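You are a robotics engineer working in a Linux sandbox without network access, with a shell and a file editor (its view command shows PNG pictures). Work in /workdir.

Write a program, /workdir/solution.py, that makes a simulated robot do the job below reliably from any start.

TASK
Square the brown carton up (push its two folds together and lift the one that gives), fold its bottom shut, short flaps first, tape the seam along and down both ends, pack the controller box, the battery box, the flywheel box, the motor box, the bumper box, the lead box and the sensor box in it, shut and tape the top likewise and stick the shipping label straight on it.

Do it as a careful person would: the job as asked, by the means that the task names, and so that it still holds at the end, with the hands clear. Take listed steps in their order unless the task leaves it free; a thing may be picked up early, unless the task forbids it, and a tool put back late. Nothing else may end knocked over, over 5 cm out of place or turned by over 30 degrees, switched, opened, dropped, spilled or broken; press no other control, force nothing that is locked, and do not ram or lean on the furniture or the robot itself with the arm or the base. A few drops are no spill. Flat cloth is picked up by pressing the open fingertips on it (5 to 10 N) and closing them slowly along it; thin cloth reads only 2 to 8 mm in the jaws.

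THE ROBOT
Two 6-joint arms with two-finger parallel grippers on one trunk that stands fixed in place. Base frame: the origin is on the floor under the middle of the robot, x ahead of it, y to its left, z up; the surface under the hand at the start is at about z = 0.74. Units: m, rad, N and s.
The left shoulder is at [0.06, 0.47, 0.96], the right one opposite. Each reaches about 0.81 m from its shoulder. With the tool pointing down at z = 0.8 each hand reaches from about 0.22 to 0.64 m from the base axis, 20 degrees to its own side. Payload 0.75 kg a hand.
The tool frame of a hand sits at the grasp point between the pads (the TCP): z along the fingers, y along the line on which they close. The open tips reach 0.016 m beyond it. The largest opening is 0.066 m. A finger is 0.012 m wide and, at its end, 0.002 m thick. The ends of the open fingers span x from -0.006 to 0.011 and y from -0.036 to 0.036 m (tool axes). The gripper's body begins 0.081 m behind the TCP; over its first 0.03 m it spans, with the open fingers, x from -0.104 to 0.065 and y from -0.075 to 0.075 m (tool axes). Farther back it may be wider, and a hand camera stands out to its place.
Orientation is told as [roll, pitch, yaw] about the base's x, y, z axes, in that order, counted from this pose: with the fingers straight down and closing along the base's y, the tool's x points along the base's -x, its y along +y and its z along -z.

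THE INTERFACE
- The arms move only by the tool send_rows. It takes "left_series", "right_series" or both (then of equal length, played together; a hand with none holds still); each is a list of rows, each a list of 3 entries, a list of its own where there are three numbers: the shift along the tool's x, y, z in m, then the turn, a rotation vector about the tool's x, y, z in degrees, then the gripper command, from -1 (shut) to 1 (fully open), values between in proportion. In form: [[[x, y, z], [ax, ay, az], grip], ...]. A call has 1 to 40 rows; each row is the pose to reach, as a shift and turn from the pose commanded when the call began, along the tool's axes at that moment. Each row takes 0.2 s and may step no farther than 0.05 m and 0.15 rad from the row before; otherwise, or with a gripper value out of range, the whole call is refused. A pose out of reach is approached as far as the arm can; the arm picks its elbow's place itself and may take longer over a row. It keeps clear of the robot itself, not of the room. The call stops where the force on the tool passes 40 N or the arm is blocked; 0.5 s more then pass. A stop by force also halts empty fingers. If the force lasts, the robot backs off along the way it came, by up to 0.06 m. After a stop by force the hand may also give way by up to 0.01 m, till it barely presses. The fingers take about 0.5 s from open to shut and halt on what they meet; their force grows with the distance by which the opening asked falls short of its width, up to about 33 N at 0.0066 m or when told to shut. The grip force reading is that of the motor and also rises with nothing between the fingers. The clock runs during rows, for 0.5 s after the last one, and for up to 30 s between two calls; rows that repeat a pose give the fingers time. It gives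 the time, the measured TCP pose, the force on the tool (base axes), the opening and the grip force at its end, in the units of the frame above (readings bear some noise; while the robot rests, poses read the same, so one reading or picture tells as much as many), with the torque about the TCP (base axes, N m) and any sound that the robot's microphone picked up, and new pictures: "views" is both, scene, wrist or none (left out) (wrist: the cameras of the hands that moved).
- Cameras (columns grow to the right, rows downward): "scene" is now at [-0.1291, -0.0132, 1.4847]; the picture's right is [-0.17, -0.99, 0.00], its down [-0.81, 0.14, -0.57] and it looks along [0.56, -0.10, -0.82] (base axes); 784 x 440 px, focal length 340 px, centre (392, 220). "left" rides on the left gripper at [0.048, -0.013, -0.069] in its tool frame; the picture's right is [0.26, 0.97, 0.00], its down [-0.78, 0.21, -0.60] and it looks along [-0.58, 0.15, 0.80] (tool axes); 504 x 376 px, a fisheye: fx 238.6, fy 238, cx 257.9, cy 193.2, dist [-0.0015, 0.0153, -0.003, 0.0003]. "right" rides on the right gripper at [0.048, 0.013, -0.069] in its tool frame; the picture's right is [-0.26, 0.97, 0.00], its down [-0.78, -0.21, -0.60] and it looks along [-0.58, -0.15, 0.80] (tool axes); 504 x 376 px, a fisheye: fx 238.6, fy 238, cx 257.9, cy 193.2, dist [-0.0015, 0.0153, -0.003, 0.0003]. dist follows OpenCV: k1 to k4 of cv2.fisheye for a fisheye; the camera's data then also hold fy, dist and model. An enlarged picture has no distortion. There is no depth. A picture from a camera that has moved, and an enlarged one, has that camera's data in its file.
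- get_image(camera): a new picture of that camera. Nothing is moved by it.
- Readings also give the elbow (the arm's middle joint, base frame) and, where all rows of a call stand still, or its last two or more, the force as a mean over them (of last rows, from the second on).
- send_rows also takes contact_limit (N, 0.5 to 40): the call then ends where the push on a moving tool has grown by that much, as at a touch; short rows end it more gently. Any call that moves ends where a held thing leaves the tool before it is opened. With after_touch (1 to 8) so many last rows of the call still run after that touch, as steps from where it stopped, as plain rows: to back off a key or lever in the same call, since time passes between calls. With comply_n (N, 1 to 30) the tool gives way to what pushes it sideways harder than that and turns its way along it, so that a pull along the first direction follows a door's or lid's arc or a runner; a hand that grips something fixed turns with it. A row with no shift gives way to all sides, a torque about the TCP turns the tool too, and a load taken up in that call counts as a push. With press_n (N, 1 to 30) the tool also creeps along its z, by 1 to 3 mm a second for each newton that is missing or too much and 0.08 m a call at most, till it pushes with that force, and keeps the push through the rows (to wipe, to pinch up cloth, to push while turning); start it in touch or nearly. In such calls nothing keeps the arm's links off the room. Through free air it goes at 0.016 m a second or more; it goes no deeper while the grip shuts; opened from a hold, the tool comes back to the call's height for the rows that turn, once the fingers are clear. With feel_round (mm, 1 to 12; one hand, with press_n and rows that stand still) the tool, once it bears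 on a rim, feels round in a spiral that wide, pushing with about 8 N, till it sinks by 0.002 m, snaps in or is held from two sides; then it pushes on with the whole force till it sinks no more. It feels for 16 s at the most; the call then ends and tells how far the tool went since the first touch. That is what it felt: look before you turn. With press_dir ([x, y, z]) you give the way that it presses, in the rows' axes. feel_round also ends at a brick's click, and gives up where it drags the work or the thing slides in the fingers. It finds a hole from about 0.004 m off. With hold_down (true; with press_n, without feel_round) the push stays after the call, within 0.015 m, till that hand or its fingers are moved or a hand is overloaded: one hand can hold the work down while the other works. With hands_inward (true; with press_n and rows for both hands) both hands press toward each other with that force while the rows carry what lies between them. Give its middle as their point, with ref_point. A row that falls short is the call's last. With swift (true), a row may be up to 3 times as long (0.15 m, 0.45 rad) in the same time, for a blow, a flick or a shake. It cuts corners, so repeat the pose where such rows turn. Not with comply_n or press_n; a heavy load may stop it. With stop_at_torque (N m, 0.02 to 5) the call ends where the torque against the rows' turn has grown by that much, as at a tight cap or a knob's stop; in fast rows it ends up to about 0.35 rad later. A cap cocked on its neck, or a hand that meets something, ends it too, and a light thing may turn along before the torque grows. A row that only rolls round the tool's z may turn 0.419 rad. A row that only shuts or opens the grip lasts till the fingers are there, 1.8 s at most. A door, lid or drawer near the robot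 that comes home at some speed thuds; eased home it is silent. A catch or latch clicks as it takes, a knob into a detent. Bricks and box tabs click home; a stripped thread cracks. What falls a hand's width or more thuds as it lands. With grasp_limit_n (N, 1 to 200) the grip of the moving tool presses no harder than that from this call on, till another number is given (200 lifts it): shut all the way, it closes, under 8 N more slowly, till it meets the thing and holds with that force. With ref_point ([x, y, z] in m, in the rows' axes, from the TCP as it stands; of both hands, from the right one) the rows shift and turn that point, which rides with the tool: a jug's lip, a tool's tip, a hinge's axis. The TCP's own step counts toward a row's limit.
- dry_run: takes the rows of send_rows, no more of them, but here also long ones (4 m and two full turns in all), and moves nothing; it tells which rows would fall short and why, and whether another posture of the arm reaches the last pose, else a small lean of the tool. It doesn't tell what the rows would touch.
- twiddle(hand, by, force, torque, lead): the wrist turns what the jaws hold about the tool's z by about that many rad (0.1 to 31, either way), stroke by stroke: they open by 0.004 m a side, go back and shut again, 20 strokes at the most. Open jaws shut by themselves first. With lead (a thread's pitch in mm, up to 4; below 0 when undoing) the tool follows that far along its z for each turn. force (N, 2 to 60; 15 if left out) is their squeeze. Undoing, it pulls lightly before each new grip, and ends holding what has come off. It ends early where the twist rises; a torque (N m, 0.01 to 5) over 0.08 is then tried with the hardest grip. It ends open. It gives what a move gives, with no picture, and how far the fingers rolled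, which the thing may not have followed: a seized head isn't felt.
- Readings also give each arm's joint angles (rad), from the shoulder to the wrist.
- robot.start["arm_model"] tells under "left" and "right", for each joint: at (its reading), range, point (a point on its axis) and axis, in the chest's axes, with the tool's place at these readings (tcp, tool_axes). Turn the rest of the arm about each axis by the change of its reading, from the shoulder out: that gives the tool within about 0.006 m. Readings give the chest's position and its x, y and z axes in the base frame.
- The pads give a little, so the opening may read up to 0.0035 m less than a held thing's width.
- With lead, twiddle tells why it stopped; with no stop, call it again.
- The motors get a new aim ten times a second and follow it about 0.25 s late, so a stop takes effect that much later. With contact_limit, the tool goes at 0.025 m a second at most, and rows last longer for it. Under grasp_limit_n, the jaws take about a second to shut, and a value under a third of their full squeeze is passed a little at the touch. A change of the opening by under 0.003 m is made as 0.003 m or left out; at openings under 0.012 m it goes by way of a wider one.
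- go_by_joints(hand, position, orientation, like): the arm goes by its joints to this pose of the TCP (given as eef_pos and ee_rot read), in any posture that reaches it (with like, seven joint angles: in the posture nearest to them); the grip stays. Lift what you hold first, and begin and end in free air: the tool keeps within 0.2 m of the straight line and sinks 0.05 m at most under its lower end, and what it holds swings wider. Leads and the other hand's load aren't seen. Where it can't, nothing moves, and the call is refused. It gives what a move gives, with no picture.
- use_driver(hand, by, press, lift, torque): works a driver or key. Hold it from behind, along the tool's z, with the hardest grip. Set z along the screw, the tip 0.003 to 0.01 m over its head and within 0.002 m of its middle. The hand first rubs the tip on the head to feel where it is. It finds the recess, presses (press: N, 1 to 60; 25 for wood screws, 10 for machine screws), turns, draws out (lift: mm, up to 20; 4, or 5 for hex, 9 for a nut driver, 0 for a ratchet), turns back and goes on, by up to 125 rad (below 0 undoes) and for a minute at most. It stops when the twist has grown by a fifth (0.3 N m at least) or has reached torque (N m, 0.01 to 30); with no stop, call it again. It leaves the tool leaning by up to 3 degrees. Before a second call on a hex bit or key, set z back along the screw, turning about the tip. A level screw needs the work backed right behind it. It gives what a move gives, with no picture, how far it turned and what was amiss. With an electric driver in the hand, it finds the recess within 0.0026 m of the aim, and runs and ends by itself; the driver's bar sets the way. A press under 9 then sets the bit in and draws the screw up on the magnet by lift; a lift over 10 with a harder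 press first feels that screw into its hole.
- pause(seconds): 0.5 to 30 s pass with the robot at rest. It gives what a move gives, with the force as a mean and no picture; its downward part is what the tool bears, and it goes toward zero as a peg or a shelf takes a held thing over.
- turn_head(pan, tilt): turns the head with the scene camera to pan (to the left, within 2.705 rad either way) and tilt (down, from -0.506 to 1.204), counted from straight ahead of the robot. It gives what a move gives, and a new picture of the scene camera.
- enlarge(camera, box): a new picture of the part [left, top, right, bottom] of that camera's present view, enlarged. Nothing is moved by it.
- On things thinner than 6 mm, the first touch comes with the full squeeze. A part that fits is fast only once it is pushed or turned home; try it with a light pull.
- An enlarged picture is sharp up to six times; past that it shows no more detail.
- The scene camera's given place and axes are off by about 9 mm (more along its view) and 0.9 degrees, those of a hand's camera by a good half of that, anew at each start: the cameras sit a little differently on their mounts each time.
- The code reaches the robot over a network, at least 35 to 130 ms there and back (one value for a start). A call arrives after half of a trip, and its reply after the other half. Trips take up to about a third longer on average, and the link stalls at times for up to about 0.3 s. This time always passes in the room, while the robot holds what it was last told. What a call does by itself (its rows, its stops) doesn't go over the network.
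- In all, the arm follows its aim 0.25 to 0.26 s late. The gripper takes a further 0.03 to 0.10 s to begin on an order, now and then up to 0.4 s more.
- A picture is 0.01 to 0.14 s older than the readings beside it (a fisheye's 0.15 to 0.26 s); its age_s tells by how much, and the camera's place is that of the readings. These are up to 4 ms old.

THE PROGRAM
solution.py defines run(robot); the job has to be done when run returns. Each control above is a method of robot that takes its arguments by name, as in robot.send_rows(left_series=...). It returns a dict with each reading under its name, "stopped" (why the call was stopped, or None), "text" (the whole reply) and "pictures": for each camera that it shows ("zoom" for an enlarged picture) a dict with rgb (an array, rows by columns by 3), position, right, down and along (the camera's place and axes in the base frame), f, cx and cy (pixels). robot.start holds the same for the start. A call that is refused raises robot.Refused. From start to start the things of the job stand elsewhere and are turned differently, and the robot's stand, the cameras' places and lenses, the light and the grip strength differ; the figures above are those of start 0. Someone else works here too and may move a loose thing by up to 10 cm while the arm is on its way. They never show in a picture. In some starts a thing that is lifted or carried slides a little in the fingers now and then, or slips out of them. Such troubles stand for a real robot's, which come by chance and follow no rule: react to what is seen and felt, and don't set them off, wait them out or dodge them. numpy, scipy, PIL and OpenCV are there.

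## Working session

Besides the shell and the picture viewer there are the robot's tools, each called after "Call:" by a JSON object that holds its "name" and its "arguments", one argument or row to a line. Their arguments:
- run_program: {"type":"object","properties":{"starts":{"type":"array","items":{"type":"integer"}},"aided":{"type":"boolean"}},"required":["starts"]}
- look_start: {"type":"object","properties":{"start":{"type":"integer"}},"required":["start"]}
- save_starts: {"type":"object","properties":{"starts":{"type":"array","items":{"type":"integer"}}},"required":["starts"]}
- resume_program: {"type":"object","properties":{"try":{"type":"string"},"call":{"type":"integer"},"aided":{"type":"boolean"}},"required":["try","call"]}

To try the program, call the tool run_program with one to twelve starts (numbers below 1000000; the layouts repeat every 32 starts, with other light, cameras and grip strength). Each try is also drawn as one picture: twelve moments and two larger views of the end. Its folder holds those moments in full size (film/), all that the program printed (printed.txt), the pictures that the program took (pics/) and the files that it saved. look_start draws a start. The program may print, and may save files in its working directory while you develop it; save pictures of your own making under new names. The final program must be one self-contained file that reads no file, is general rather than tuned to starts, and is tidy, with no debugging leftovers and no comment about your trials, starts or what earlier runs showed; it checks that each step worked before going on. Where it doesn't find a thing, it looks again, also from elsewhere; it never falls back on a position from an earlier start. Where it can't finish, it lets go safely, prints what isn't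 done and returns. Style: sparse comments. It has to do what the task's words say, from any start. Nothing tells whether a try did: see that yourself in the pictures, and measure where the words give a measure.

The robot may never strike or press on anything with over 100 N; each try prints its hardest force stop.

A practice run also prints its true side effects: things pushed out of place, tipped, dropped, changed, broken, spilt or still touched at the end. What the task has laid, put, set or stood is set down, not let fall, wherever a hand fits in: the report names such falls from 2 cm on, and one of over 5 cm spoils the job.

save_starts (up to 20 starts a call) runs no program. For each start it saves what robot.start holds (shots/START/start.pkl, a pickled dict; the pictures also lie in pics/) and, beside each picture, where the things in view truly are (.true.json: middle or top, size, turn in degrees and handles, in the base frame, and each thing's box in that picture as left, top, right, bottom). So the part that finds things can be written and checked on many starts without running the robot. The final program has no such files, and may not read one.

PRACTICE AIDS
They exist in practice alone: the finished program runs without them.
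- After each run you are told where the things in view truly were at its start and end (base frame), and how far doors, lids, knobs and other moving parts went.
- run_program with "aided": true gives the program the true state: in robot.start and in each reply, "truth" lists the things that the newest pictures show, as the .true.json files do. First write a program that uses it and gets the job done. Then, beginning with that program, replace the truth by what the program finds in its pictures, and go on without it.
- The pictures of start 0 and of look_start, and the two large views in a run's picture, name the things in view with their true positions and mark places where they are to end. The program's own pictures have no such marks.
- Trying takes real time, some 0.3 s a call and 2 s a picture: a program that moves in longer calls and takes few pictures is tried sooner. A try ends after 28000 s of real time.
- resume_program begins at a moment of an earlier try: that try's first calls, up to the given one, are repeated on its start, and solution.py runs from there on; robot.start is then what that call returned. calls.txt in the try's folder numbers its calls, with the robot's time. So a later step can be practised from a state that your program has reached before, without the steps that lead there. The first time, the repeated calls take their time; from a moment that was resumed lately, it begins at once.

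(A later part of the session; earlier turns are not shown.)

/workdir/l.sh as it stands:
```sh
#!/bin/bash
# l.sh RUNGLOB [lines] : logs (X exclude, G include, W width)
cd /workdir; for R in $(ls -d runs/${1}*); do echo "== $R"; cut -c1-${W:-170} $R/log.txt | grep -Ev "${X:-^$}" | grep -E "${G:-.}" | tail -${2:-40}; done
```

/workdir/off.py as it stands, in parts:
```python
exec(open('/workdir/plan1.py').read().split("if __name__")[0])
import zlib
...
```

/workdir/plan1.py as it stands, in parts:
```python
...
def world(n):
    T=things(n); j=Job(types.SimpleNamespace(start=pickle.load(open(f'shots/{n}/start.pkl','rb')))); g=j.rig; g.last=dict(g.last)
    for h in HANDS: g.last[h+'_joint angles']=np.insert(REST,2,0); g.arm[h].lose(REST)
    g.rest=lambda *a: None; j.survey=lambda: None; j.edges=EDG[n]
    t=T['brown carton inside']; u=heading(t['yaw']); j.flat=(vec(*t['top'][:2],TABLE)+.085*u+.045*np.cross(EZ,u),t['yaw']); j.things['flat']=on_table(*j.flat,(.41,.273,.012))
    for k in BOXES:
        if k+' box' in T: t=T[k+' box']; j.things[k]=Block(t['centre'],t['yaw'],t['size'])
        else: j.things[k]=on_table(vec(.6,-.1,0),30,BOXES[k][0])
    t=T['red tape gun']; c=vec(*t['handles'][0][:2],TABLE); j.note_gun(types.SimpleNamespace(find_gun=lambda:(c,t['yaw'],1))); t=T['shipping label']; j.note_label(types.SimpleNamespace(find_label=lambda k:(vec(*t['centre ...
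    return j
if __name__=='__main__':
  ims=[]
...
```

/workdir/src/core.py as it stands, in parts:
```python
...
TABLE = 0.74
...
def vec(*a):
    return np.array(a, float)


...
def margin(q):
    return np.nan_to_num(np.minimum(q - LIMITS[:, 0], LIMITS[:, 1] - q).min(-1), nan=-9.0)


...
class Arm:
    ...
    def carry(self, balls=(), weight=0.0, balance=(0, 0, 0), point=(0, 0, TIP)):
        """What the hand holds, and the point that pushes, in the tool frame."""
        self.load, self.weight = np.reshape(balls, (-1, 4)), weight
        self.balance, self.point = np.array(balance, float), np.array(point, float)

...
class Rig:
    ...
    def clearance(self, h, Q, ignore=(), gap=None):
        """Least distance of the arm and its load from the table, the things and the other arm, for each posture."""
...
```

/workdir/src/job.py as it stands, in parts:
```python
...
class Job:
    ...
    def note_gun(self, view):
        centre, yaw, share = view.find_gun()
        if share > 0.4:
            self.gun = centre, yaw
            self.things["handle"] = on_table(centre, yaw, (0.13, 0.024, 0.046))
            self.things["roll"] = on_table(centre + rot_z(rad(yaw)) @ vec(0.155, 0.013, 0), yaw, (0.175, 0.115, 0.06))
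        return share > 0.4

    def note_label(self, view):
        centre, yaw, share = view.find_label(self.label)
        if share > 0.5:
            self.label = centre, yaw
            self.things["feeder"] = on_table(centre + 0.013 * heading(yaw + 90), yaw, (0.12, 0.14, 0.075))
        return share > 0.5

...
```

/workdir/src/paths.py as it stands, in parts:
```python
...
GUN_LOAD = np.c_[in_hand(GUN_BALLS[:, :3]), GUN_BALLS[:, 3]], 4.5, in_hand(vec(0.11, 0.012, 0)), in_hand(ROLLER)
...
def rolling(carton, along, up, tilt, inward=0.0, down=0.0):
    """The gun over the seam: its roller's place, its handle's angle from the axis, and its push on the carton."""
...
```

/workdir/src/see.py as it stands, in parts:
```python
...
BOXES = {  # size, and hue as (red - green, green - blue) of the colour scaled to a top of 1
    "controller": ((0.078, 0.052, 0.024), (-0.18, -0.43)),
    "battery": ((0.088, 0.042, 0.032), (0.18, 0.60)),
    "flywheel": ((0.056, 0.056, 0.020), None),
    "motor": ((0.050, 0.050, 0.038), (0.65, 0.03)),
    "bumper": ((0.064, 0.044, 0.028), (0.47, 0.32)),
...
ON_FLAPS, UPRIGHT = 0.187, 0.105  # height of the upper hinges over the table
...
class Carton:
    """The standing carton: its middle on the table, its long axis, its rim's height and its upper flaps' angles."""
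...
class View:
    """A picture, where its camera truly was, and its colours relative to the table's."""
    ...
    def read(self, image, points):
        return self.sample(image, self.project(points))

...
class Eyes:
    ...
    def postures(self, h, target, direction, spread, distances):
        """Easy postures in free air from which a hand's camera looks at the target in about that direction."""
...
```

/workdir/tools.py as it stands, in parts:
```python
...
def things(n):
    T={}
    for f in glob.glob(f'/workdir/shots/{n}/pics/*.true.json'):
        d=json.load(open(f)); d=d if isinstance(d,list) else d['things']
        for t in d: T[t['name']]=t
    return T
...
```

View /workdir/pics/m.png

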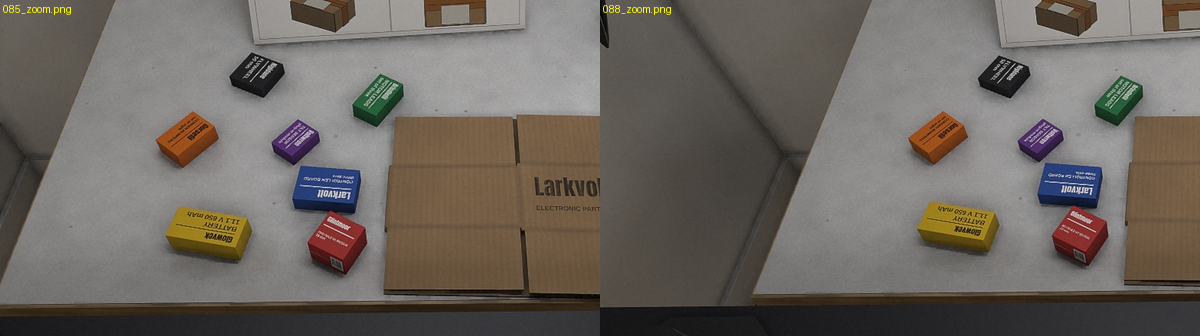

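```bash
cd /workdir && python3 - <<'E'
s=open('plan1.py').read()
a=s.index("    t=T['red tape gun']"); b=s.index("    return j\n")
s=s[:a]+"""    t=T.get('red tape gun')
    if t: c=vec(*t['handles'][0][:2],TABLE); j.note_gun(types.SimpleNamespace(find_gun=lambda:(c,t['yaw'],1)))
    elif not j.note_gun(View(g.robot.start['pictures']['scene'])): j.note_gun(types.SimpleNamespace(find_gun=lambda:(vec(.38,-.44,TABLE),0,1)))
    t=T.get('shipping label',dict(centre=(.68,-.33),yaw=-90)); j.note_label(types.SimpleNamespace(find_label=lambda k:(vec(*t['centre'][:2],TABLE),t['yaw'],1)))
"""+s[b:]
open('plan1.py','w').write(s)
E
python3 /tmp/a.py; python3 plan1.py | cut -c1-150
```

```text
0 [ 0.396 -0.114] -0.1 [(10, 0), (0, 0)] 0.09 (15, 90)
1 [ 0.417 -0.19 ] -0.11 [(30, 0), (0, 0)] 0.09 (15, 90)
2 [ 0.374 -0.153] -0.11 [(20, 0), (0, 0)] 0.09 (15, 90)
3 [ 0.486 -0.136] -0.095 [(30, 0), (0, 0)] 0.09 (15, 90)
4 [ 0.384 -0.177] -0.11 [(30, 0), (0, 0)] 0.09 (15, 90)
5 [ 0.44  -0.111] -0.09 [(20, 0), (0, 0)] 0.12 (15, 90)
6 [ 0.429 -0.074] -0.11 [(10, 0), (0, 0)] 0.09 (15, 82)
7 [ 0.467 -0.04 ] -0.065 [(10, 0), (0, 0)] 0.12 (15, 82)
8 [ 0.392 -0.199] -0.11 [(20, 0), (0, 0)] 0.09 (15, 90)
9 [0.326 0.078] -0.11 [(10, 0), (0, 0)] 0.09 (15, 90)
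10 [ 0.351 -0.181] -0.11 [(20, 0), (0, 0)] 0.09 (15, 90)
11 [ 0.417 -0.09 ] -0.1 [(10, 0), (0, 0)] 0.09 (15, 90)
12 [ 0.349 -0.096] -0.1 [(10, 0), (0, 0)] 0.09 (15, 90)
13 [ 0.409 -0.102] -0.11 [(10, 0), (0, 0)] 0.09 (15, 82)
14 [ 0.356 -0.15 ] -0.11 [(10, 0), (0, 0)] 0.09 (15, 90)
15 [ 0.417 -0.09 ] -0.11 [(10, 0), (0, 0)] 0.09 (15, 90)
0 motl(270,0,0) flyr(90,30,0) flyl(0,10,0) lear(0,10,0) leal(180,10,0) 2
1 buml(180,0,0) leal(0,30,0) conl(180,10,0) motl(270,0,0) flyr(180,30,0) flyl(0,10,0) 2
2 senl(0,0,0) conl(0,20,0) motl(270,0,0) leal(0,30,0) 2
3 motl(90,0,0) senl(90,0,0) conl(180,10,0) 1
4 senl(90,0,0) motl(270,0,0) batl(0,0,0) leal(180,30,0) flyr(90,38,0) flyl(0,10,0) 2
5 motl(90,0,0) conl(180,0,0) lear(-30,38,12) leal(0,10,0) 2
6 motl(180,0,0) buml(0,38,0) 1
7 senl(270,0,0) flyl(270,45,12) flyl(90,10,0) lear(-15,45,0) leal(0,10,0) 2
8 batl(0,0,0) motl(90,0,0) leal(180,30,0) conr(180,38,0) conl(0,10,0) 2
9 buml(180,0,0) leal(180,10,0) 1
10 conl(180,0,0) senl(0,0,0) motl(0,0,0) lear(180,38,0) leal(0,10,0) 2
11 batl(180,0,0) lear(180,45,0) leal(0,10,0) conl(15,-30,0) conl(180,10,0) 2
12 conl(0,0,0) lear(180,30,0) leal(0,10,0) 1
13 leal(30,38,0) leal(180,0,0) 1
14 conl(0,0,0) motl(90,0,0) leal(0,20,0) flyl(90,30,0) 2
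15 conl(15,38,-12) conl(180,0,0) lear(15,45,0) leal(0,10,0) 2
```

Call:
{"name": "run_program", "arguments": {
  "starts": [1,2,3],
  "aided": true
}}

```text
start 1: the program ran to its end; ended at 682 s after 310 calls; force stops 0; side effects: sp carton back bottom is still touched; sp gun is still touched; picture: runs/091_start1/film.png
truly, at the start (base frame, m): controller box middle [0.465, 0.075, 0.752], turned -106.0 degrees; brown carton inside top [0.372, -0.105, 0.828], turned -90.0 degrees; battery box middle [0.331, 0.24, 0.756], turned 174.0 degrees; flywheel box middle [0.632, -0.171, 0.75], turned 14.0 degrees; motor box middle [0.287, 0.041, 0.759], turned -163.0 degrees; bumper box middle [0.338, 0.142, 0.754], turned -97.0 degrees; lead box middle [0.565, 0.105, 0.753], turned 107.0 degrees; sensor box middle [0.627, 0.19, 0.751], turned 164.0 degrees; shipping label middle [0.673, -0.392, 0.815], turned -104.0 degrees; brown carton left bottom flap middle [0.327, -0.07, 0.749], turned to 0.0 degrees (shut 90.0, open 0.0); brown carton left wall middle [0.417, -0.07, 0.749], turned to 2.0 degrees (shut 90.0, open 0.0); brown carton front bottom flap middle [0.323, -0.105, 0.742], turned to 0.0 degrees (shut 90.0, open 0.0); brown carton left top flap middle [0.507, -0.07, 0.749], turned to 0.0 degrees (shut 90.0, open 0.0); brown carton back bottom flap middle [0.323, -0.275, 0.752], turned to 0.0 degrees (shut 90.0, open 0.0); brown carton front top flap middle [0.511, -0.105, 0.742], turned to 0.0 degrees (shut 90.0, open 0.0); brown carton back wall middle [0.417, -0.275, 0.752], turned to 178.0 degrees (shut 90.0, open 0.0)
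truly, at the end (base frame, m): brown carton middle [0.332, -0.174, 0.876], turned -29.0 degrees; controller box middle [0.429, 0.366, 0.752], turned -179.0 degrees; brown carton inside top [0.374, -0.098, 0.921], turned -29.0 degrees; battery box middle [0.331, 0.24, 0.756], turned 174.0 degrees; flywheel box middle [0.537, 0.367, 0.75], turned -178.0 degrees; motor box middle [0.446, 0.278, 0.759], turned 90.0 degrees; bumper box middle [0.268, 0.154, 0.754], turned -98.0 degrees; lead box middle [0.313, 0.366, 0.753], turned 1.0 degrees; sensor box middle [0.627, 0.19, 0.751], turned 164.0 degrees; shipping label middle [0.673, -0.392, 0.815], turned -104.0 degrees; brown carton back bottom flap middle [0.39, -0.056, 0.927], turned to 90.4 degrees (shut 90.0, open 0.0); brown carton back wall middle [0.411, -0.019, 0.876], turned to 87.9 degrees (shut 90.0, open 0.0); red tape gun middle [0.356, -0.095, 1.12], turned -24.0 degrees; brown carton left bottom flap middle [0.303, -0.056, 0.92], turned to 93.7 degrees (shut 90.0, open 0.0); brown carton front bottom flap middle [0.353, -0.136, 0.927], turned to 90.3 degrees (shut 90.0, open 0.0); brown carton left wall middle [0.265, -0.037, 0.876], turned to 92.1 degrees (shut 90.0, open 0.0)
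truly, parts that move: brown carton left bottom flap turns from 90 (shut) to 0 (open) degrees: 0 at the start, -1.3 to 154.3 on the way, 93.7 at the end; brown carton left wall turns from 90 (shut) to 0 (open) degrees: 2 at the start, 2 to 96.5 on the way, 92.1 at the end; brown carton front bottom flap turns from 90 (shut) to 0 (open) degrees: 0 at the start, -0.6 to 90.5 on the way, 90.3 at the end; brown carton left top flap turns from 90 (shut) to 0 (open) degrees: 0 at the start, 0 to 0 on the way, 0 at the end; brown carton back bottom flap turns from 90 (shut) to 0 (open) degrees: 0 at the start, -0.5 to 90.4 on the way, 90.4 at the end; brown carton front top flap turns from 90 (shut) to 0 (open) degrees: 0 at the start, 0 to 1.4 on the way, 1.2 at the end; brown carton back wall turns from 90 (shut) to 0 (open) degrees: 178 at the start, 45 to 178 on the way, 87.9 at the end; brown carton right bottom flap turns from 90 (shut) to 0 (open) degrees: -0 at the start, -0.4 to 154.5 on the way, 93.9 at the end

start 2: the program ran to its end; ended at 179 s after 71 calls; force stops 0; side effects: none; picture: runs/091_start2/film.png
truly, at the start (base frame, m): brown carton middle [0.376, -0.067, 0.742], turned -92.0 degrees; controller box middle [0.386, 0.13, 0.752], turned 84.0 degrees; brown carton inside top [0.332, -0.066, 0.828], turned -92.0 degrees; battery box middle [0.32, 0.267, 0.756], turned 79.0 degrees; flywheel box middle [0.592, 0.249, 0.75], turned 153.0 degrees; motor box middle [0.303, 0.11, 0.759], turned -119.0 degrees; bumper box middle [0.469, 0.324, 0.754], turned 142.0 degrees; lead box middle [0.539, 0.07, 0.753], turned 148.0 degrees; sensor box middle [0.465, 0.179, 0.751], turned 143.0 degrees; shipping label middle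 [0.675, -0.374, 0.815], turned -58.0 degrees; brown carton left bottom flap middle [0.287, -0.029, 0.749], turned to 0.0 degrees (shut 90.0, open 0.0); brown carton front bottom flap middle [0.282, -0.064, 0.742], turned to 0.0 degrees (shut 90.0, open 0.0); brown carton left wall middle [0.377, -0.032, 0.749], turned to 2.0 degrees (shut 90.0, open 0.0); brown carton back bottom flap middle [0.277, -0.234, 0.752], turned to 0.0 degrees (shut 90.0, open 0.0); brown carton back wall middle [0.371, -0.237, 0.752], turned to 178.0 degrees (shut 90.0, open 0.0); brown carton left top flap middle [0.467, -0.035, 0.749], turned to 0.0 degrees (shut 90.0, open 0.0)
truly, at the end (base frame, m): brown carton middle [0.376, -0.067, 0.742], turned -92.0 degrees; controller box middle [0.386, 0.13, 0.752], turned 84.0 degrees; brown carton inside top [0.332, -0.066, 0.828], turned -92.0 degrees; battery box middle [0.32, 0.267, 0.756], turned 79.0 degrees; flywheel box middle [0.592, 0.249, 0.75], turned 153.0 degrees; motor box middle [0.303, 0.11, 0.759], turned -119.0 degrees; bumper box middle [0.469, 0.324, 0.754], turned 142.0 degrees; lead box middle [0.539, 0.07, 0.753], turned 148.0 degrees; sensor box middle [0.465, 0.179, 0.751], turned 143.0 degrees; shipping label middle [0.675, -0.374, 0.815], turned -58.0 degrees; red tape gun middle [0.428, -0.441, 0.769], turned 9.0 degrees; brown carton right wall middle [0.37, -0.272, 0.745], turned to 2.0 degrees (shut 90.0, open 0.0); brown carton right bottom flap middle [0.28, -0.269, 0.745], turned to -0.0 degrees (shut 90.0, open 0.0)
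truly, parts that move: brown carton left bottom flap turns from 90 (shut) to 0 (open) degrees: 0 at the start, 0 to 0 on the way, 0 at the end; brown carton front bottom flap turns from 90 (shut) to 0 (open) degrees: 0 at the start, 0 to 0 on the way, 0 at the end; brown carton left wall turns from 90 (shut) to 0 (open) degrees: 2 at the start, 2 to 2 on the way, 2 at the end; brown carton back bottom flap turns from 90 (shut) to 0 (open) degrees: 0 at the start, 0 to 0 on the way, 0 at the end; brown carton back wall turns from 90 (shut) to 0 (open) degrees: 178 at the start, 178 to 178 on the way, 178 at the end; brown carton left top flap turns from 90 (shut) to 0 (open) degrees: 0 at the start, 0 to 0 on the way, 0 at the end; brown carton right bottom flap turns from 90 (shut) to 0 (open) degrees: -0 at the start, -0 to -0 on the way, -0 at the end; brown carton front top flap turns from 90 (shut) to 0 (open) degrees: 0 at the start, 0 to 0 on the way, 0 at the end

start 3: the program ran to its end; ended at 1184 s after 555 calls; force stops 0; side effects: sp carton back bottom is still touched; sp carton front bottom is still touched; picture: runs/091_start3/film.png
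truly, at the start (base frame, m): brown carton middle [0.489, -0.05, 0.742], turned -92.0 degrees; controller box middle [0.505, 0.13, 0.752], turned -101.0 degrees; brown carton inside top [0.444, -0.049, 0.828], turned -92.0 degrees; battery box middle [0.381, 0.266, 0.756], turned 0.0 degrees; flywheel box middle [0.304, 0.369, 0.75], turned 136.0 degrees; motor box middle [0.312, 0.184, 0.759], turned 14.0 degrees; bumper box middle [0.422, 0.351, 0.754], turned 41.0 degrees; lead box middle [0.595, 0.228, 0.753], turned -96.0 degrees; sensor box middle [0.404, 0.164, 0.751], turned 42.0 degrees; shipping label middle [0.668, -0.286, 0.815], turned -66.0 degrees; brown carton front bottom flap middle [0.395, -0.048, 0.742], turned to 0.0 degrees (shut 90.0, open 0.0); brown carton left bottom flap middle [0.4, -0.013, 0.749], turned to 0.0 degrees (shut 90.0, open 0.0); brown carton back bottom flap middle [0.39, -0.217, 0.752], turned to 0.0 degrees (shut 90.0, open 0.0); brown carton right bottom flap middle [0.393, -0.253, 0.745], turned to -0.0 degrees (shut 90.0, open 0.0); brown carton left wall middle [0.49, -0.015, 0.749], turned to 2.0 degrees (shut 90.0, open 0.0); brown carton back wall middle [0.484, -0.22, 0.752], turned to 178.0 degrees (shut 90.0, open 0.0)
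truly, at the end (base frame, m): brown carton middle [0.327, -0.199, 0.876], turned -47.0 degrees; controller box middle [0.529, 0.48, 0.752], turned 0.0 degrees; brown carton inside top [0.39, -0.14, 0.921], turned -47.0 degrees; battery box middle [0.381, 0.266, 0.756], turned 0.0 degrees; flywheel box middle [0.304, 0.369, 0.75], turned 136.0 degrees; motor box middle [0.318, 0.479, 0.759], turned 91.0 degrees; bumper box middle [0.422, 0.351, 0.754], turned 41.0 degrees; lead box middle [0.595, 0.228, 0.753], turned -96.0 degrees; sensor box middle [0.422, 0.477, 0.751], turned 90.0 degrees; shipping label middle [0.668, -0.286, 0.815], turned -66.0 degrees; brown carton left bottom flap middle [0.338, -0.085, 0.92], turned to 94.1 degrees (shut 90.0, open 0.0); brown carton left wall middle [0.309, -0.052, 0.876], turned to 88.2 degrees (shut 90.0, open 0.0); brown carton front bottom flap middle [0.359, -0.169, 0.927], turned to 90.0 degrees (shut 90.0, open 0.0); brown carton back bottom flap middle [0.426, -0.114, 0.927], turned to 90.4 degrees (shut 90.0, open 0.0); brown carton back wall middle [0.457, -0.084, 0.876], turned to 91.8 degrees (shut 90.0, open 0.0); brown carton right bottom flap middle [0.447, -0.198, 0.92], turned to 94.7 degrees (shut 90.0, open 0.0)
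truly, parts that move: brown carton front bottom flap turns from 90 (shut) to 0 (open) degrees: 0 at the start, 0 to 90.5 on the way, 90 at the end; brown carton left bottom flap turns from 90 (shut) to 0 (open) degrees: 0 at the start, -2.8 to 154.4 on the way, 94.1 at the end; brown carton back bottom flap turns from 90 (shut) to 0 (open) degrees: 0 at the start, -0.2 to 90.5 on the way, 90.4 at the end; brown carton right bottom flap turns from 90 (shut) to 0 (open) degrees: -0 at the start, -1.5 to 154 on the way, 94.7 at the end; brown carton left wall turns from 90 (shut) to 0 (open) degrees: 2 at the start, 2 to 93.8 on the way, 88.2 at the end; brown carton back wall turns from 90 (shut) to 0 (open) degrees: 178 at the start, 45 to 178 on the way, 91.8 at the end; brown carton left top flap turns from 90 (shut) to 0 (open) degrees: 0 at the start, 0 to 0 on the way, 0 at the end; brown carton front top flap turns from 90 (shut) to 0 (open) degrees: 0 at the start, 0 to 0.2 on the way, 0.2 at the end
```

```bash
cd /workdir && G='^CK|FAIL|STOP|taped|heard|REFUSED|DONE|heights' ./l.sh 091 40
```

```text
== runs/091_start1
CK calibrate #64 t=164
CK survey #68 t=164
CK clear #160 t=347
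CK square #202 t=447
CK stand_up #220 t=491
heights [0.008 0.009]
CK close_bottom #270 t=611
  #295 aim[-127.   -0.  -40.] read[-124.   -1.  -42.] true[-125.  -10.  -48.] psi132 F[-11.  -5.  -5.] w22.7  ['heard: rip']
  #296 aim[-127.    0.   -4.] read[-122.   -1.   -8.] true[-124.  -12.  -16.] psi132 F[-5.  0. -6.] w22.7  ['heard: rip']
  #301 aim[-108.    0.    5.] read[-99.  -6.  12.] true[-90. -11.  15.] psi118 F[-2. -0.  8.] w22.0  ['heard: rip']
  #302 aim[-20.   0.   5.] read[-16.  -3.  13.] true[-7. -4. 16.] psi101 F[-4. -3.  9.] w22.0 ripripriprip ['heard: rip, rip, rip, rip, rip']
FAIL #310 tape_bottom:1966>tape:1956>roll_tape:1923>roll_off:1901>roll_along:1868>move:350 Failed('the right hand cannot reach [ 0.348 -0.084  1.13 ]')
== runs/091_start2
CK calibrate #64 t=170
FAIL #71 survey:1308>seek_box:1340 Failed('the flywheel box is not to be seen')
== runs/091_start3
CK calibrate #64 t=174
CK survey #68 t=174
CK clear #122 t=262
CK square #164 t=362
CK stand_up #183 t=407
heights [0.008 0.007]
CK close_bottom #238 t=529
  #268 aim[-104.   -0.    5.] read[-94.  -5.  16.] true[-92.   5.  14.] psi119 F[-2. -0.  9.] w22.1  ['heard: rip']
  #269 aim[-20.   0.   5.] read[-17.  -3.  16.] true[-12.   9.  16.] psi103 F[-2. -4. 10.] w22.3 ripriprip ['heard: rip, rip, rip, rip']
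  #280 aim[-40.   0.   5.] read[-46.   1.   9.] true[-62.  13.  17.] psi53 F[ 2. -1.  9.] w22.9  ['heard: rip']
   #281 send_rows: heard: snap
  #282 aim[116.   0.   5.] read[114.   4.  -0.] true[95. 14. 17.] psi38 F[-3.  3. -1.] w23.2  ['heard: snapt: 611.6']
   #292 go_by_joints REFUSED it found no way there; nothing moved
taped [0.5  0.49 0.48 0.48 0.5  0.5  0.02 0.01 0.01 0.01 0.02 0.01] [0.02 0.02] [0.01 0.02]
  #342 aim[-124.   -0.  -40.] read[-117.   -2.  -41.] true[-139.    1.  -65.] psi128 F[-9. -3. -4.] w24.3  ['heard: rip']
   #349 send_rows: heard: snap
  #349 aim[-20.  -0.   2.] read[-12.  -5.  14.] true[-9.  5. 15.] psi103 F[-3. -2. 10.] w22.3  ['heard: snap']
  #358 aim[-40.  -0.  16.] read[-36.   1.  19.] true[-35.   9.  17.] psi61 F[ 2. -3. -1.] w22.3  ['heard: ript: 758.7']
  #359 aim[-40.   0.   2.] read[-42.   1.   4.] true[-65.  10.  17.] psi52 F[ 2. -0.  9.] w23.9  ['heard: rip']
   #360 send_rows: heard: snap
  #361 aim[116.   0.   2.] read[121.   7. -11.] true[96. 17. 17.] psi36 F[-2.  3. -2.] w24.5  ['heard: snapt: 777.1']
   #371 go_by_joints REFUSED it found no way there; nothing moved
taped [0.51 0.48 0.49 0.49 0.49 0.52 0.02 0.01 0.01 0.01 0.01 0.01] [0.03 0.02] [0.01 0.1 ]
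  #419 aim[-127.   -0.  -40.] read[-123.   -1.  -40.] true[-138.    5.  -53.] psi131 F[-8. -2. -5.] w23.0  ['heard: rip']
  #426 aim[-103.    0.    5.] read[-96.  -5.  14.] true[-98.   2.  15.] psi118 F[-1. -1.  7.] w22.0  ['heard: snap, rip']
  #427 aim[-20.   0.   5.] read[-15.  -3.  14.] true[-16.   5.  16.] psi102 F[-3. -3.  7.] w22.0 ripriprip ['heard: rip, rip, rip, rip']
  #438 aim[-40.   0.   5.] read[-43.  -5.  11.] true[-52.   4.  16.] psi56 F[ 3. -2. 12.] w22.5  ['heard: rip']
  #440 aim[116.  -0.   5.] read[117.   1.   1.] true[100.   6.  17.] psi39 F[-4.  2. -0.] w23.2 ripriprip ['heard: rip, rip, rip, ript: 943.2']
   #446 send_rows: heard: snap
  #446 aim[160.  -0. -45.] read[165.   3. -49.] true[188.  10. -69.] psi42 F[-3.  4. -4.] w24.1  ['heard: snap']
taped [0.49 0.49 0.48 0.5  0.48 0.49 0.5  0.49 0.49 0.49 0.49 0.03] [0.01 0.03] [0.01 0.19]
  #498 aim[-123.    0.  -40.] read[-114.   -1.  -41.] true[-138.    4.  -66.] psi127 F[-8. -4. -4.] w24.5  ['heard: rip']
  #504 aim[-100.   -0.    1.] read[-88.  -5.  12.] true[-85.   5.  16.] psi121 F[-2.  0. 10.] w22.1  ['heard: snap, rip']
  #505 aim[-20.  -0.   1.] read[-13.  -4.  13.] true[-5.  9. 16.] psi104 F[-3. -2. 14.] w22.3 ripriprip ['heard: rip, rip, rip, rip']
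  #515 aim[-40.  -0.   1.] read[-43.  -2.   2.] true[-69.  11.  17.] psi51 F[ 1. -0.  9.] w23.9  ['heard: rip']
   #516 send_rows: heard: snap
  #517 aim[116.  -0.   1.] read[123.   5. -13.] true[95. 19. 16.] psi35 F[-3.  3. -2.] w24.7  ['heard: snapt: 1105.4']
taped [0.5  0.51 0.48 0.49 0.5  0.5  0.5  0.51 0.49 0.49 0.48 0.03] [0.02 0.02] [0.02 0.22]
FAIL #553 tape_bottom:1966>tape:1963 Failed('the tape does not cover the seam and both ends')
```

```bash
cd /workdir && for s in 1 3; do echo == $s; sed -n '/^CK close_bottom/,/^taped/p' runs/091_start$s/log.txt | cut -c1-135 | grep -v '^   gun'; done; grep -E "station|^   carton" runs/091_start1/log.txt | tail -7 | cut -c1-100
```

```text
== 1
CK close_bottom #270 t=611
gun #281 t=624 r tip[ 0.408 -0.501  0.752] e[-0. -1. -0.] r[0. 0. 0.] F[-3.  1.  3.] w22.0
hold #287 t=631 l tip[ 0.323 -0.072  0.934] e[2. 3. 0.] r[ 0. -1.  0.] F[ 2. -2. 24.] w65.5
  #293 aim[-158.    0.  -40.] read[-159.    1.  -40.] true[-151.   -9.  -36.] psi134 F[-0. -1. -2.] w21.6  []
  #294 aim[-138.   -0.  -40.] read[-138.   -0.  -42.] true[-131.   -9.  -39.] psi135 F[-6. -4. -5.] w21.6  []
  #295 aim[-127.   -0.  -40.] read[-124.   -1.  -42.] true[-125.  -10.  -48.] psi132 F[-11.  -5.  -5.] w22.7  ['heard: rip']
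  #296 aim[-127.    0.   -4.] read[-122.   -1.   -8.] true[-124.  -12.  -16.] psi132 F[-5.  0. -6.] w22.7  ['heard: rip']
  #297 aim[-142.   -0.   14.] read[-142.    1.   15.] true[-145.   -9.    8.] psi126 F[-0. -0. -5.] w22.7  []
  #298 aim[-128.   -0.   28.] read[-128.    1.   23.] true[-125.  -10.   22.] psi120 F[-4. -3. -3.] w22.0  []
  #301 aim[-108.    0.    5.] read[-99.  -6.  12.] true[-90. -11.  15.] psi118 F[-2. -0.  8.] w22.0  ['heard: rip']
  #302 aim[-20.   0.   5.] read[-16.  -3.  13.] true[-7. -4. 16.] psi101 F[-4. -3.  9.] w22.0 ripripriprip ['heard: rip, rip, rip, rip,
steady #307 t=675 l tip[ 0.391 -0.043  0.936] e[ 2.  2. -0.] r[-0.  0.  1.] F[-1.  1. 22.] w0.0
   carton [ 0.374 -0.103] 151 (90, 90, 90, 90) share 0.75 err [-0. -5.] 0 tilt None bb90 bw88 fb90 lb94 lw92 rb94 rw90
swivel [30. 30. 30. 30. 30. 31. 31. 32.]
FAIL #310 tape_bottom:1966>tape:1956>roll_tape:1923>roll_off:1901>roll_along:1868>move:350 Failed('the right hand cannot reach [ 0.348 
== 3
CK close_bottom #238 t=529
gun #249 t=541 r tip[ 0.389 -0.426  0.752] e[-2. -2. -1.] r[-0.  0. -1.] F[-3. -1.  3.] w22.0
hold #255 t=548 l tip[ 0.343 -0.083  0.936] e[-1. -1.  2.] r[-0. -1. -0.] F[ 2. -3. 23.] w65.9
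  #260 aim[-158.    0.  -40.] read[-160.    2.  -44.] true[-162.    6.  -47.] psi132 F[ 1.  1. -4.] w21.8  []
  #261 aim[-138.    0.  -40.] read[-140.    1.  -46.] true[-142.    6.  -48.] psi134 F[-4. -4. -5.] w21.8  []
  #262 aim[-127.   -0.  -40.] read[-123.    1.  -44.] true[-139.    5.  -65.] psi129 F[-8. -4. -5.] w23.6  []
  #263 aim[-127.   -0.   -4.] read[-121.    3.  -10.] true[-138.    5.  -32.] psi128 F[-3.  1. -7.] w23.6  []
  #264 aim[-142.   -0.   14.] read[-144.    1.    9.] true[-160.    6.   -9.] psi124 F[ 0. -1. -6.] w23.2  []
  #265 aim[-128.   -0.   28.] read[-128.    3.   22.] true[-136.    4.   14.] psi119 F[-4. -3. -2.] w22.3  []
  #268 aim[-104.   -0.    5.] read[-94.  -5.  16.] true[-92.   5.  14.] psi119 F[-2. -0.  9.] w22.1  ['heard: rip']
  #269 aim[-20.   0.   5.] read[-17.  -3.  16.] true[-12.   9.  16.] psi103 F[-2. -4. 10.] w22.3 ripriprip ['heard: rip, rip, rip, rip'
steady #275 t=591 l tip[ 0.418 -0.067  0.936] e[1. 1. 0.] r[-0.  0.  0.] F[-1.  1. 22.] w0.0
   carton [ 0.393 -0.135] 135 (90, 90, 90, 90) share 0.80 err [ 7. -0.] 1 tilt None bb90 bw92 fb90 lb95 lw88 rb94 rw88
swivel [29. 30. 30. 30. 30. 31. 31. 32.]
  #279 aim[-40.   0.  16.] read[-41.   1.  20.] true[-39.  12.  17.] psi61 F[ 1. -2.  0.] w22.1  []
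  #280 aim[-40.   0.   5.] read[-46.   1.   9.] true[-62.  13.  17.] psi53 F[ 2. -1.  9.] w22.9  ['heard: rip']
   #281 send_rows: heard: snap
  #282 aim[116.   0.   5.] read[114.   4.  -0.] true[95. 14. 17.] psi38 F[-3.  3. -1.] w23.2  ['heard: snapt: 611.6']
  #283 aim[138.   0.  22.] read[140.   2.  22.] true[139.  11.  19.] psi38 F[-4.  3. -6.] w21.8  []
  #284 aim[156.   0.   8.] read[157.   3.   8.] true[157.  11.   5.] psi32 F[-5.  3. -4.] w21.8  []
  #285 aim[152.  -0. -14.] read[153.   4. -15.] true[151.  11. -15.] psi28 F[ 1. -1. -3.] w21.8  []
  #286 aim[125.   0. -12.] read[118.   3. -14.] true[141.  11. -46.] psi38 F[ 8. -3. -4.] w24.3  []
  #287 aim[125.   0. -50.] read[117.   2. -51.] true[141.  11. -84.] psi38 F[ 3. -1. -3.] w24.5  []
  #288 aim[160.   0. -45.] read[162.   3. -47.] true[188.  13. -76.] psi44 F[-4.  4. -3.] w24.5  []
  #289 aim[180.  -0.  -0.] read[181.   2.  -3.] true[214.  12. -25.] psi57 F[ 0. -0. -6.] w24.5  []
  #290 aim[150.  -0. 100.] read[152.   3.  97.] true[188.  13.  84.] psi72 F[ 1.  0. -6.] w24.3  []
   #292 go_by_joints REFUSED it found no way there; nothing moved
   jump [ 66. -14. 114.  -2.  14. -65.] [ 55. -29. 142.  25. -18. -18.]
   carton [ 0.392 -0.135] 135 (90, 90, 90, 90) share 0.83 err [ 6. -0.] 1 tilt None bb90 bw92 fb90 lb94 lw88 rb94 rw88
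taped [0.5  0.49 0.48 0.48 0.5  0.5  0.02 0.01 0.01 0.01 0.02 0.01] [0.02 0.02] [0.01 0.02]
   carton [ 0.355 -0.059] 105 (87, 0, 87, 0) share 0.79 err [ 9. -9.] -1 tilt None bw90 lb94 lw90 rb
   carton [ 0.356 -0.059] 105 (87, 0, 87, 0) share 0.80 err [10. -9.] -1 tilt None bw90 lb94 lw90 rb
   carton [ 0.38  -0.132] 133 (87, 0, 87, 0) share 0.81 err [  6. -10.] 0 tilt None bw91 lb94 lw89 r
   carton [ 0.38  -0.132] 133 (87, 0, 87, 0) share 0.80 err [  6. -10.] 0 tilt None bw91 lb94 lw89 r
   carton [ 0.38  -0.132] 133 (87, 0, 87, 0) share 0.81 err [  6. -10.] 0 tilt None bw91 lb94 lw89 r
   carton [ 0.379 -0.114] 146 (90, 90, 90, 90) share 0.71 err [ 1. -7.] 0 tilt None bb90 bw89 fb90 l
   carton [ 0.374 -0.103] 151 (90, 90, 90, 90) share 0.75 err [-0. -5.] 0 tilt None bb90 bw88 fb90 l
```

```bash
cd /workdir && cat > /tmp/a.py <<'E'
exec(open('/workdir/off.py').read())
j=world(3); g=j.rig; arm=g.arm['right']; arm.carry(*GUN_LOAD)
for k in list(BOXES)+['flat','handle','roll']: del j.things[k]
for at,ax,rim in (((.385,-.13),132,ON_FLAPS),((.365,-.165),129,UPRIGHT)):
  c=Carton(at,ax,rim); print(at,'  q5 deg (branch letter: a=q5>0 ok, b=q5<0 ok, B both, . none)')
  psis=range(10,171,10); print('      ',' '.join(f'{p:4d}' for p in psis))
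  for s,z in ((-.14,-.04),(-.14,0.01),(-.07,.016),(0,.016),(.06,.016),(.12,.016),(.14,-.01),(.14,-.05)):
    row=[]
    for psi in psis:
      Q=arm.postures([rolling(c,s,z,psi)])[:,0]; ok=(margin(Q)>.08)&(Q[:,2]>.45)
      cl=g.clearance('right',np.nan_to_num(Q),('left',))>0
      row.append('   .' if not ok.any() else f"{np.degrees(Q[0,4]):3.0f}{'x' if not (ok&cl).any() else 'B' if ok.all() else 'a' if ok[0] else 'b'}")
    print(f'{s*1000:4.0f}{z*1000:3.0f}',' '.join(row))
E
python3 /tmp/a.py
```

```text
(0.385, -0.13)   q5 deg (branch letter: a=q5>0 ok, b=q5<0 ok, B both, . none)
         10   20   30   40   50   60   70   80   90  100  110  120  130  140  150  160  170
-140-40  72B  64B  55B  45B  35B  26B  21b  24B  32B  42B  50B  58B  65B  71B  77B  82B  86B
-140 10  70B  63B  55B  46B  39B  33B  31b  34B  40B  48B  56B  62B  69B  74B  79B  83B  86B
 -70 16  76B  70B  63B  57B  49B  42B  37B    .  36B  42B  48B  55B  61B  67B  72B  77B  82B
   0 16  81B  76B  71B  65B  59B  51B  44B  38B    .  35B  40B  46B  53B  59B  66B  71B  77B
  60 16  85B  81B  77B  72B  66B  59B  51B  43B  36B    .  33B  38B  45B  52B  59B  66B  73B
 120 16  90B  87B  83B  78B  72B  66B  58B  49B  40B  32a  28b  30B  36B  44B  52B  61B  70B
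 140-10  91B  88B  84B  79B  73B  65B  57B  48B  38B  28B  22b  24B  31B  41B  51B  61B  70B
 140-50  91B  87B  82B  76B  70B  62B  53B  43B  32B  21B  15b  20B  30B  42B  53B  63B  73B
(0.365, -0.165)   q5 deg (branch letter: a=q5>0 ok, b=q5<0 ok, B both, . none)
         10   20   30   40   50   60   70   80   90  100  110  120  130  140  150  160  170
-140-40  78B  70B  61B  50B  37B  23B   9B   9B  22B  35B  45B  55B  63B  70B  76B  82x  87x
-140 10  77B  68B  59B  49B  37B  25B  16B  18B  28B  39B  49B  57B  65B  72B  78B  83B  87B
 -70 16  80B  74B  66B  58B  48B  37B  27B  19b  21B  30B  41B  50B  58B  66B  72B  78B  84B
   0 16  84B  79B  72B  65B  57B  48B  37B  26B    .  21B  30B  41B  50B  59B  67B  74B  80B
  60 16  88B  83B  78B  71B  64B  55B  45B  34B  23B    .  21B  31B  42B  53B  62B  71B  78B
 120 16  92B  88B  83B  77B  70B  62B  52B  42B  30B  18B  12B  21B  33B  46B  57B  68B  77B
 140-10  93x  89B  84B  77B  70B  62B  52B  42B  29B  15B   6B  17B  32B  45B  58B  69B  78B
 140-50    .  88x  82B  76B  68B  59B  50B  38B  25B  11B   5B  21B  36B  49B  61B  72x  81x
```

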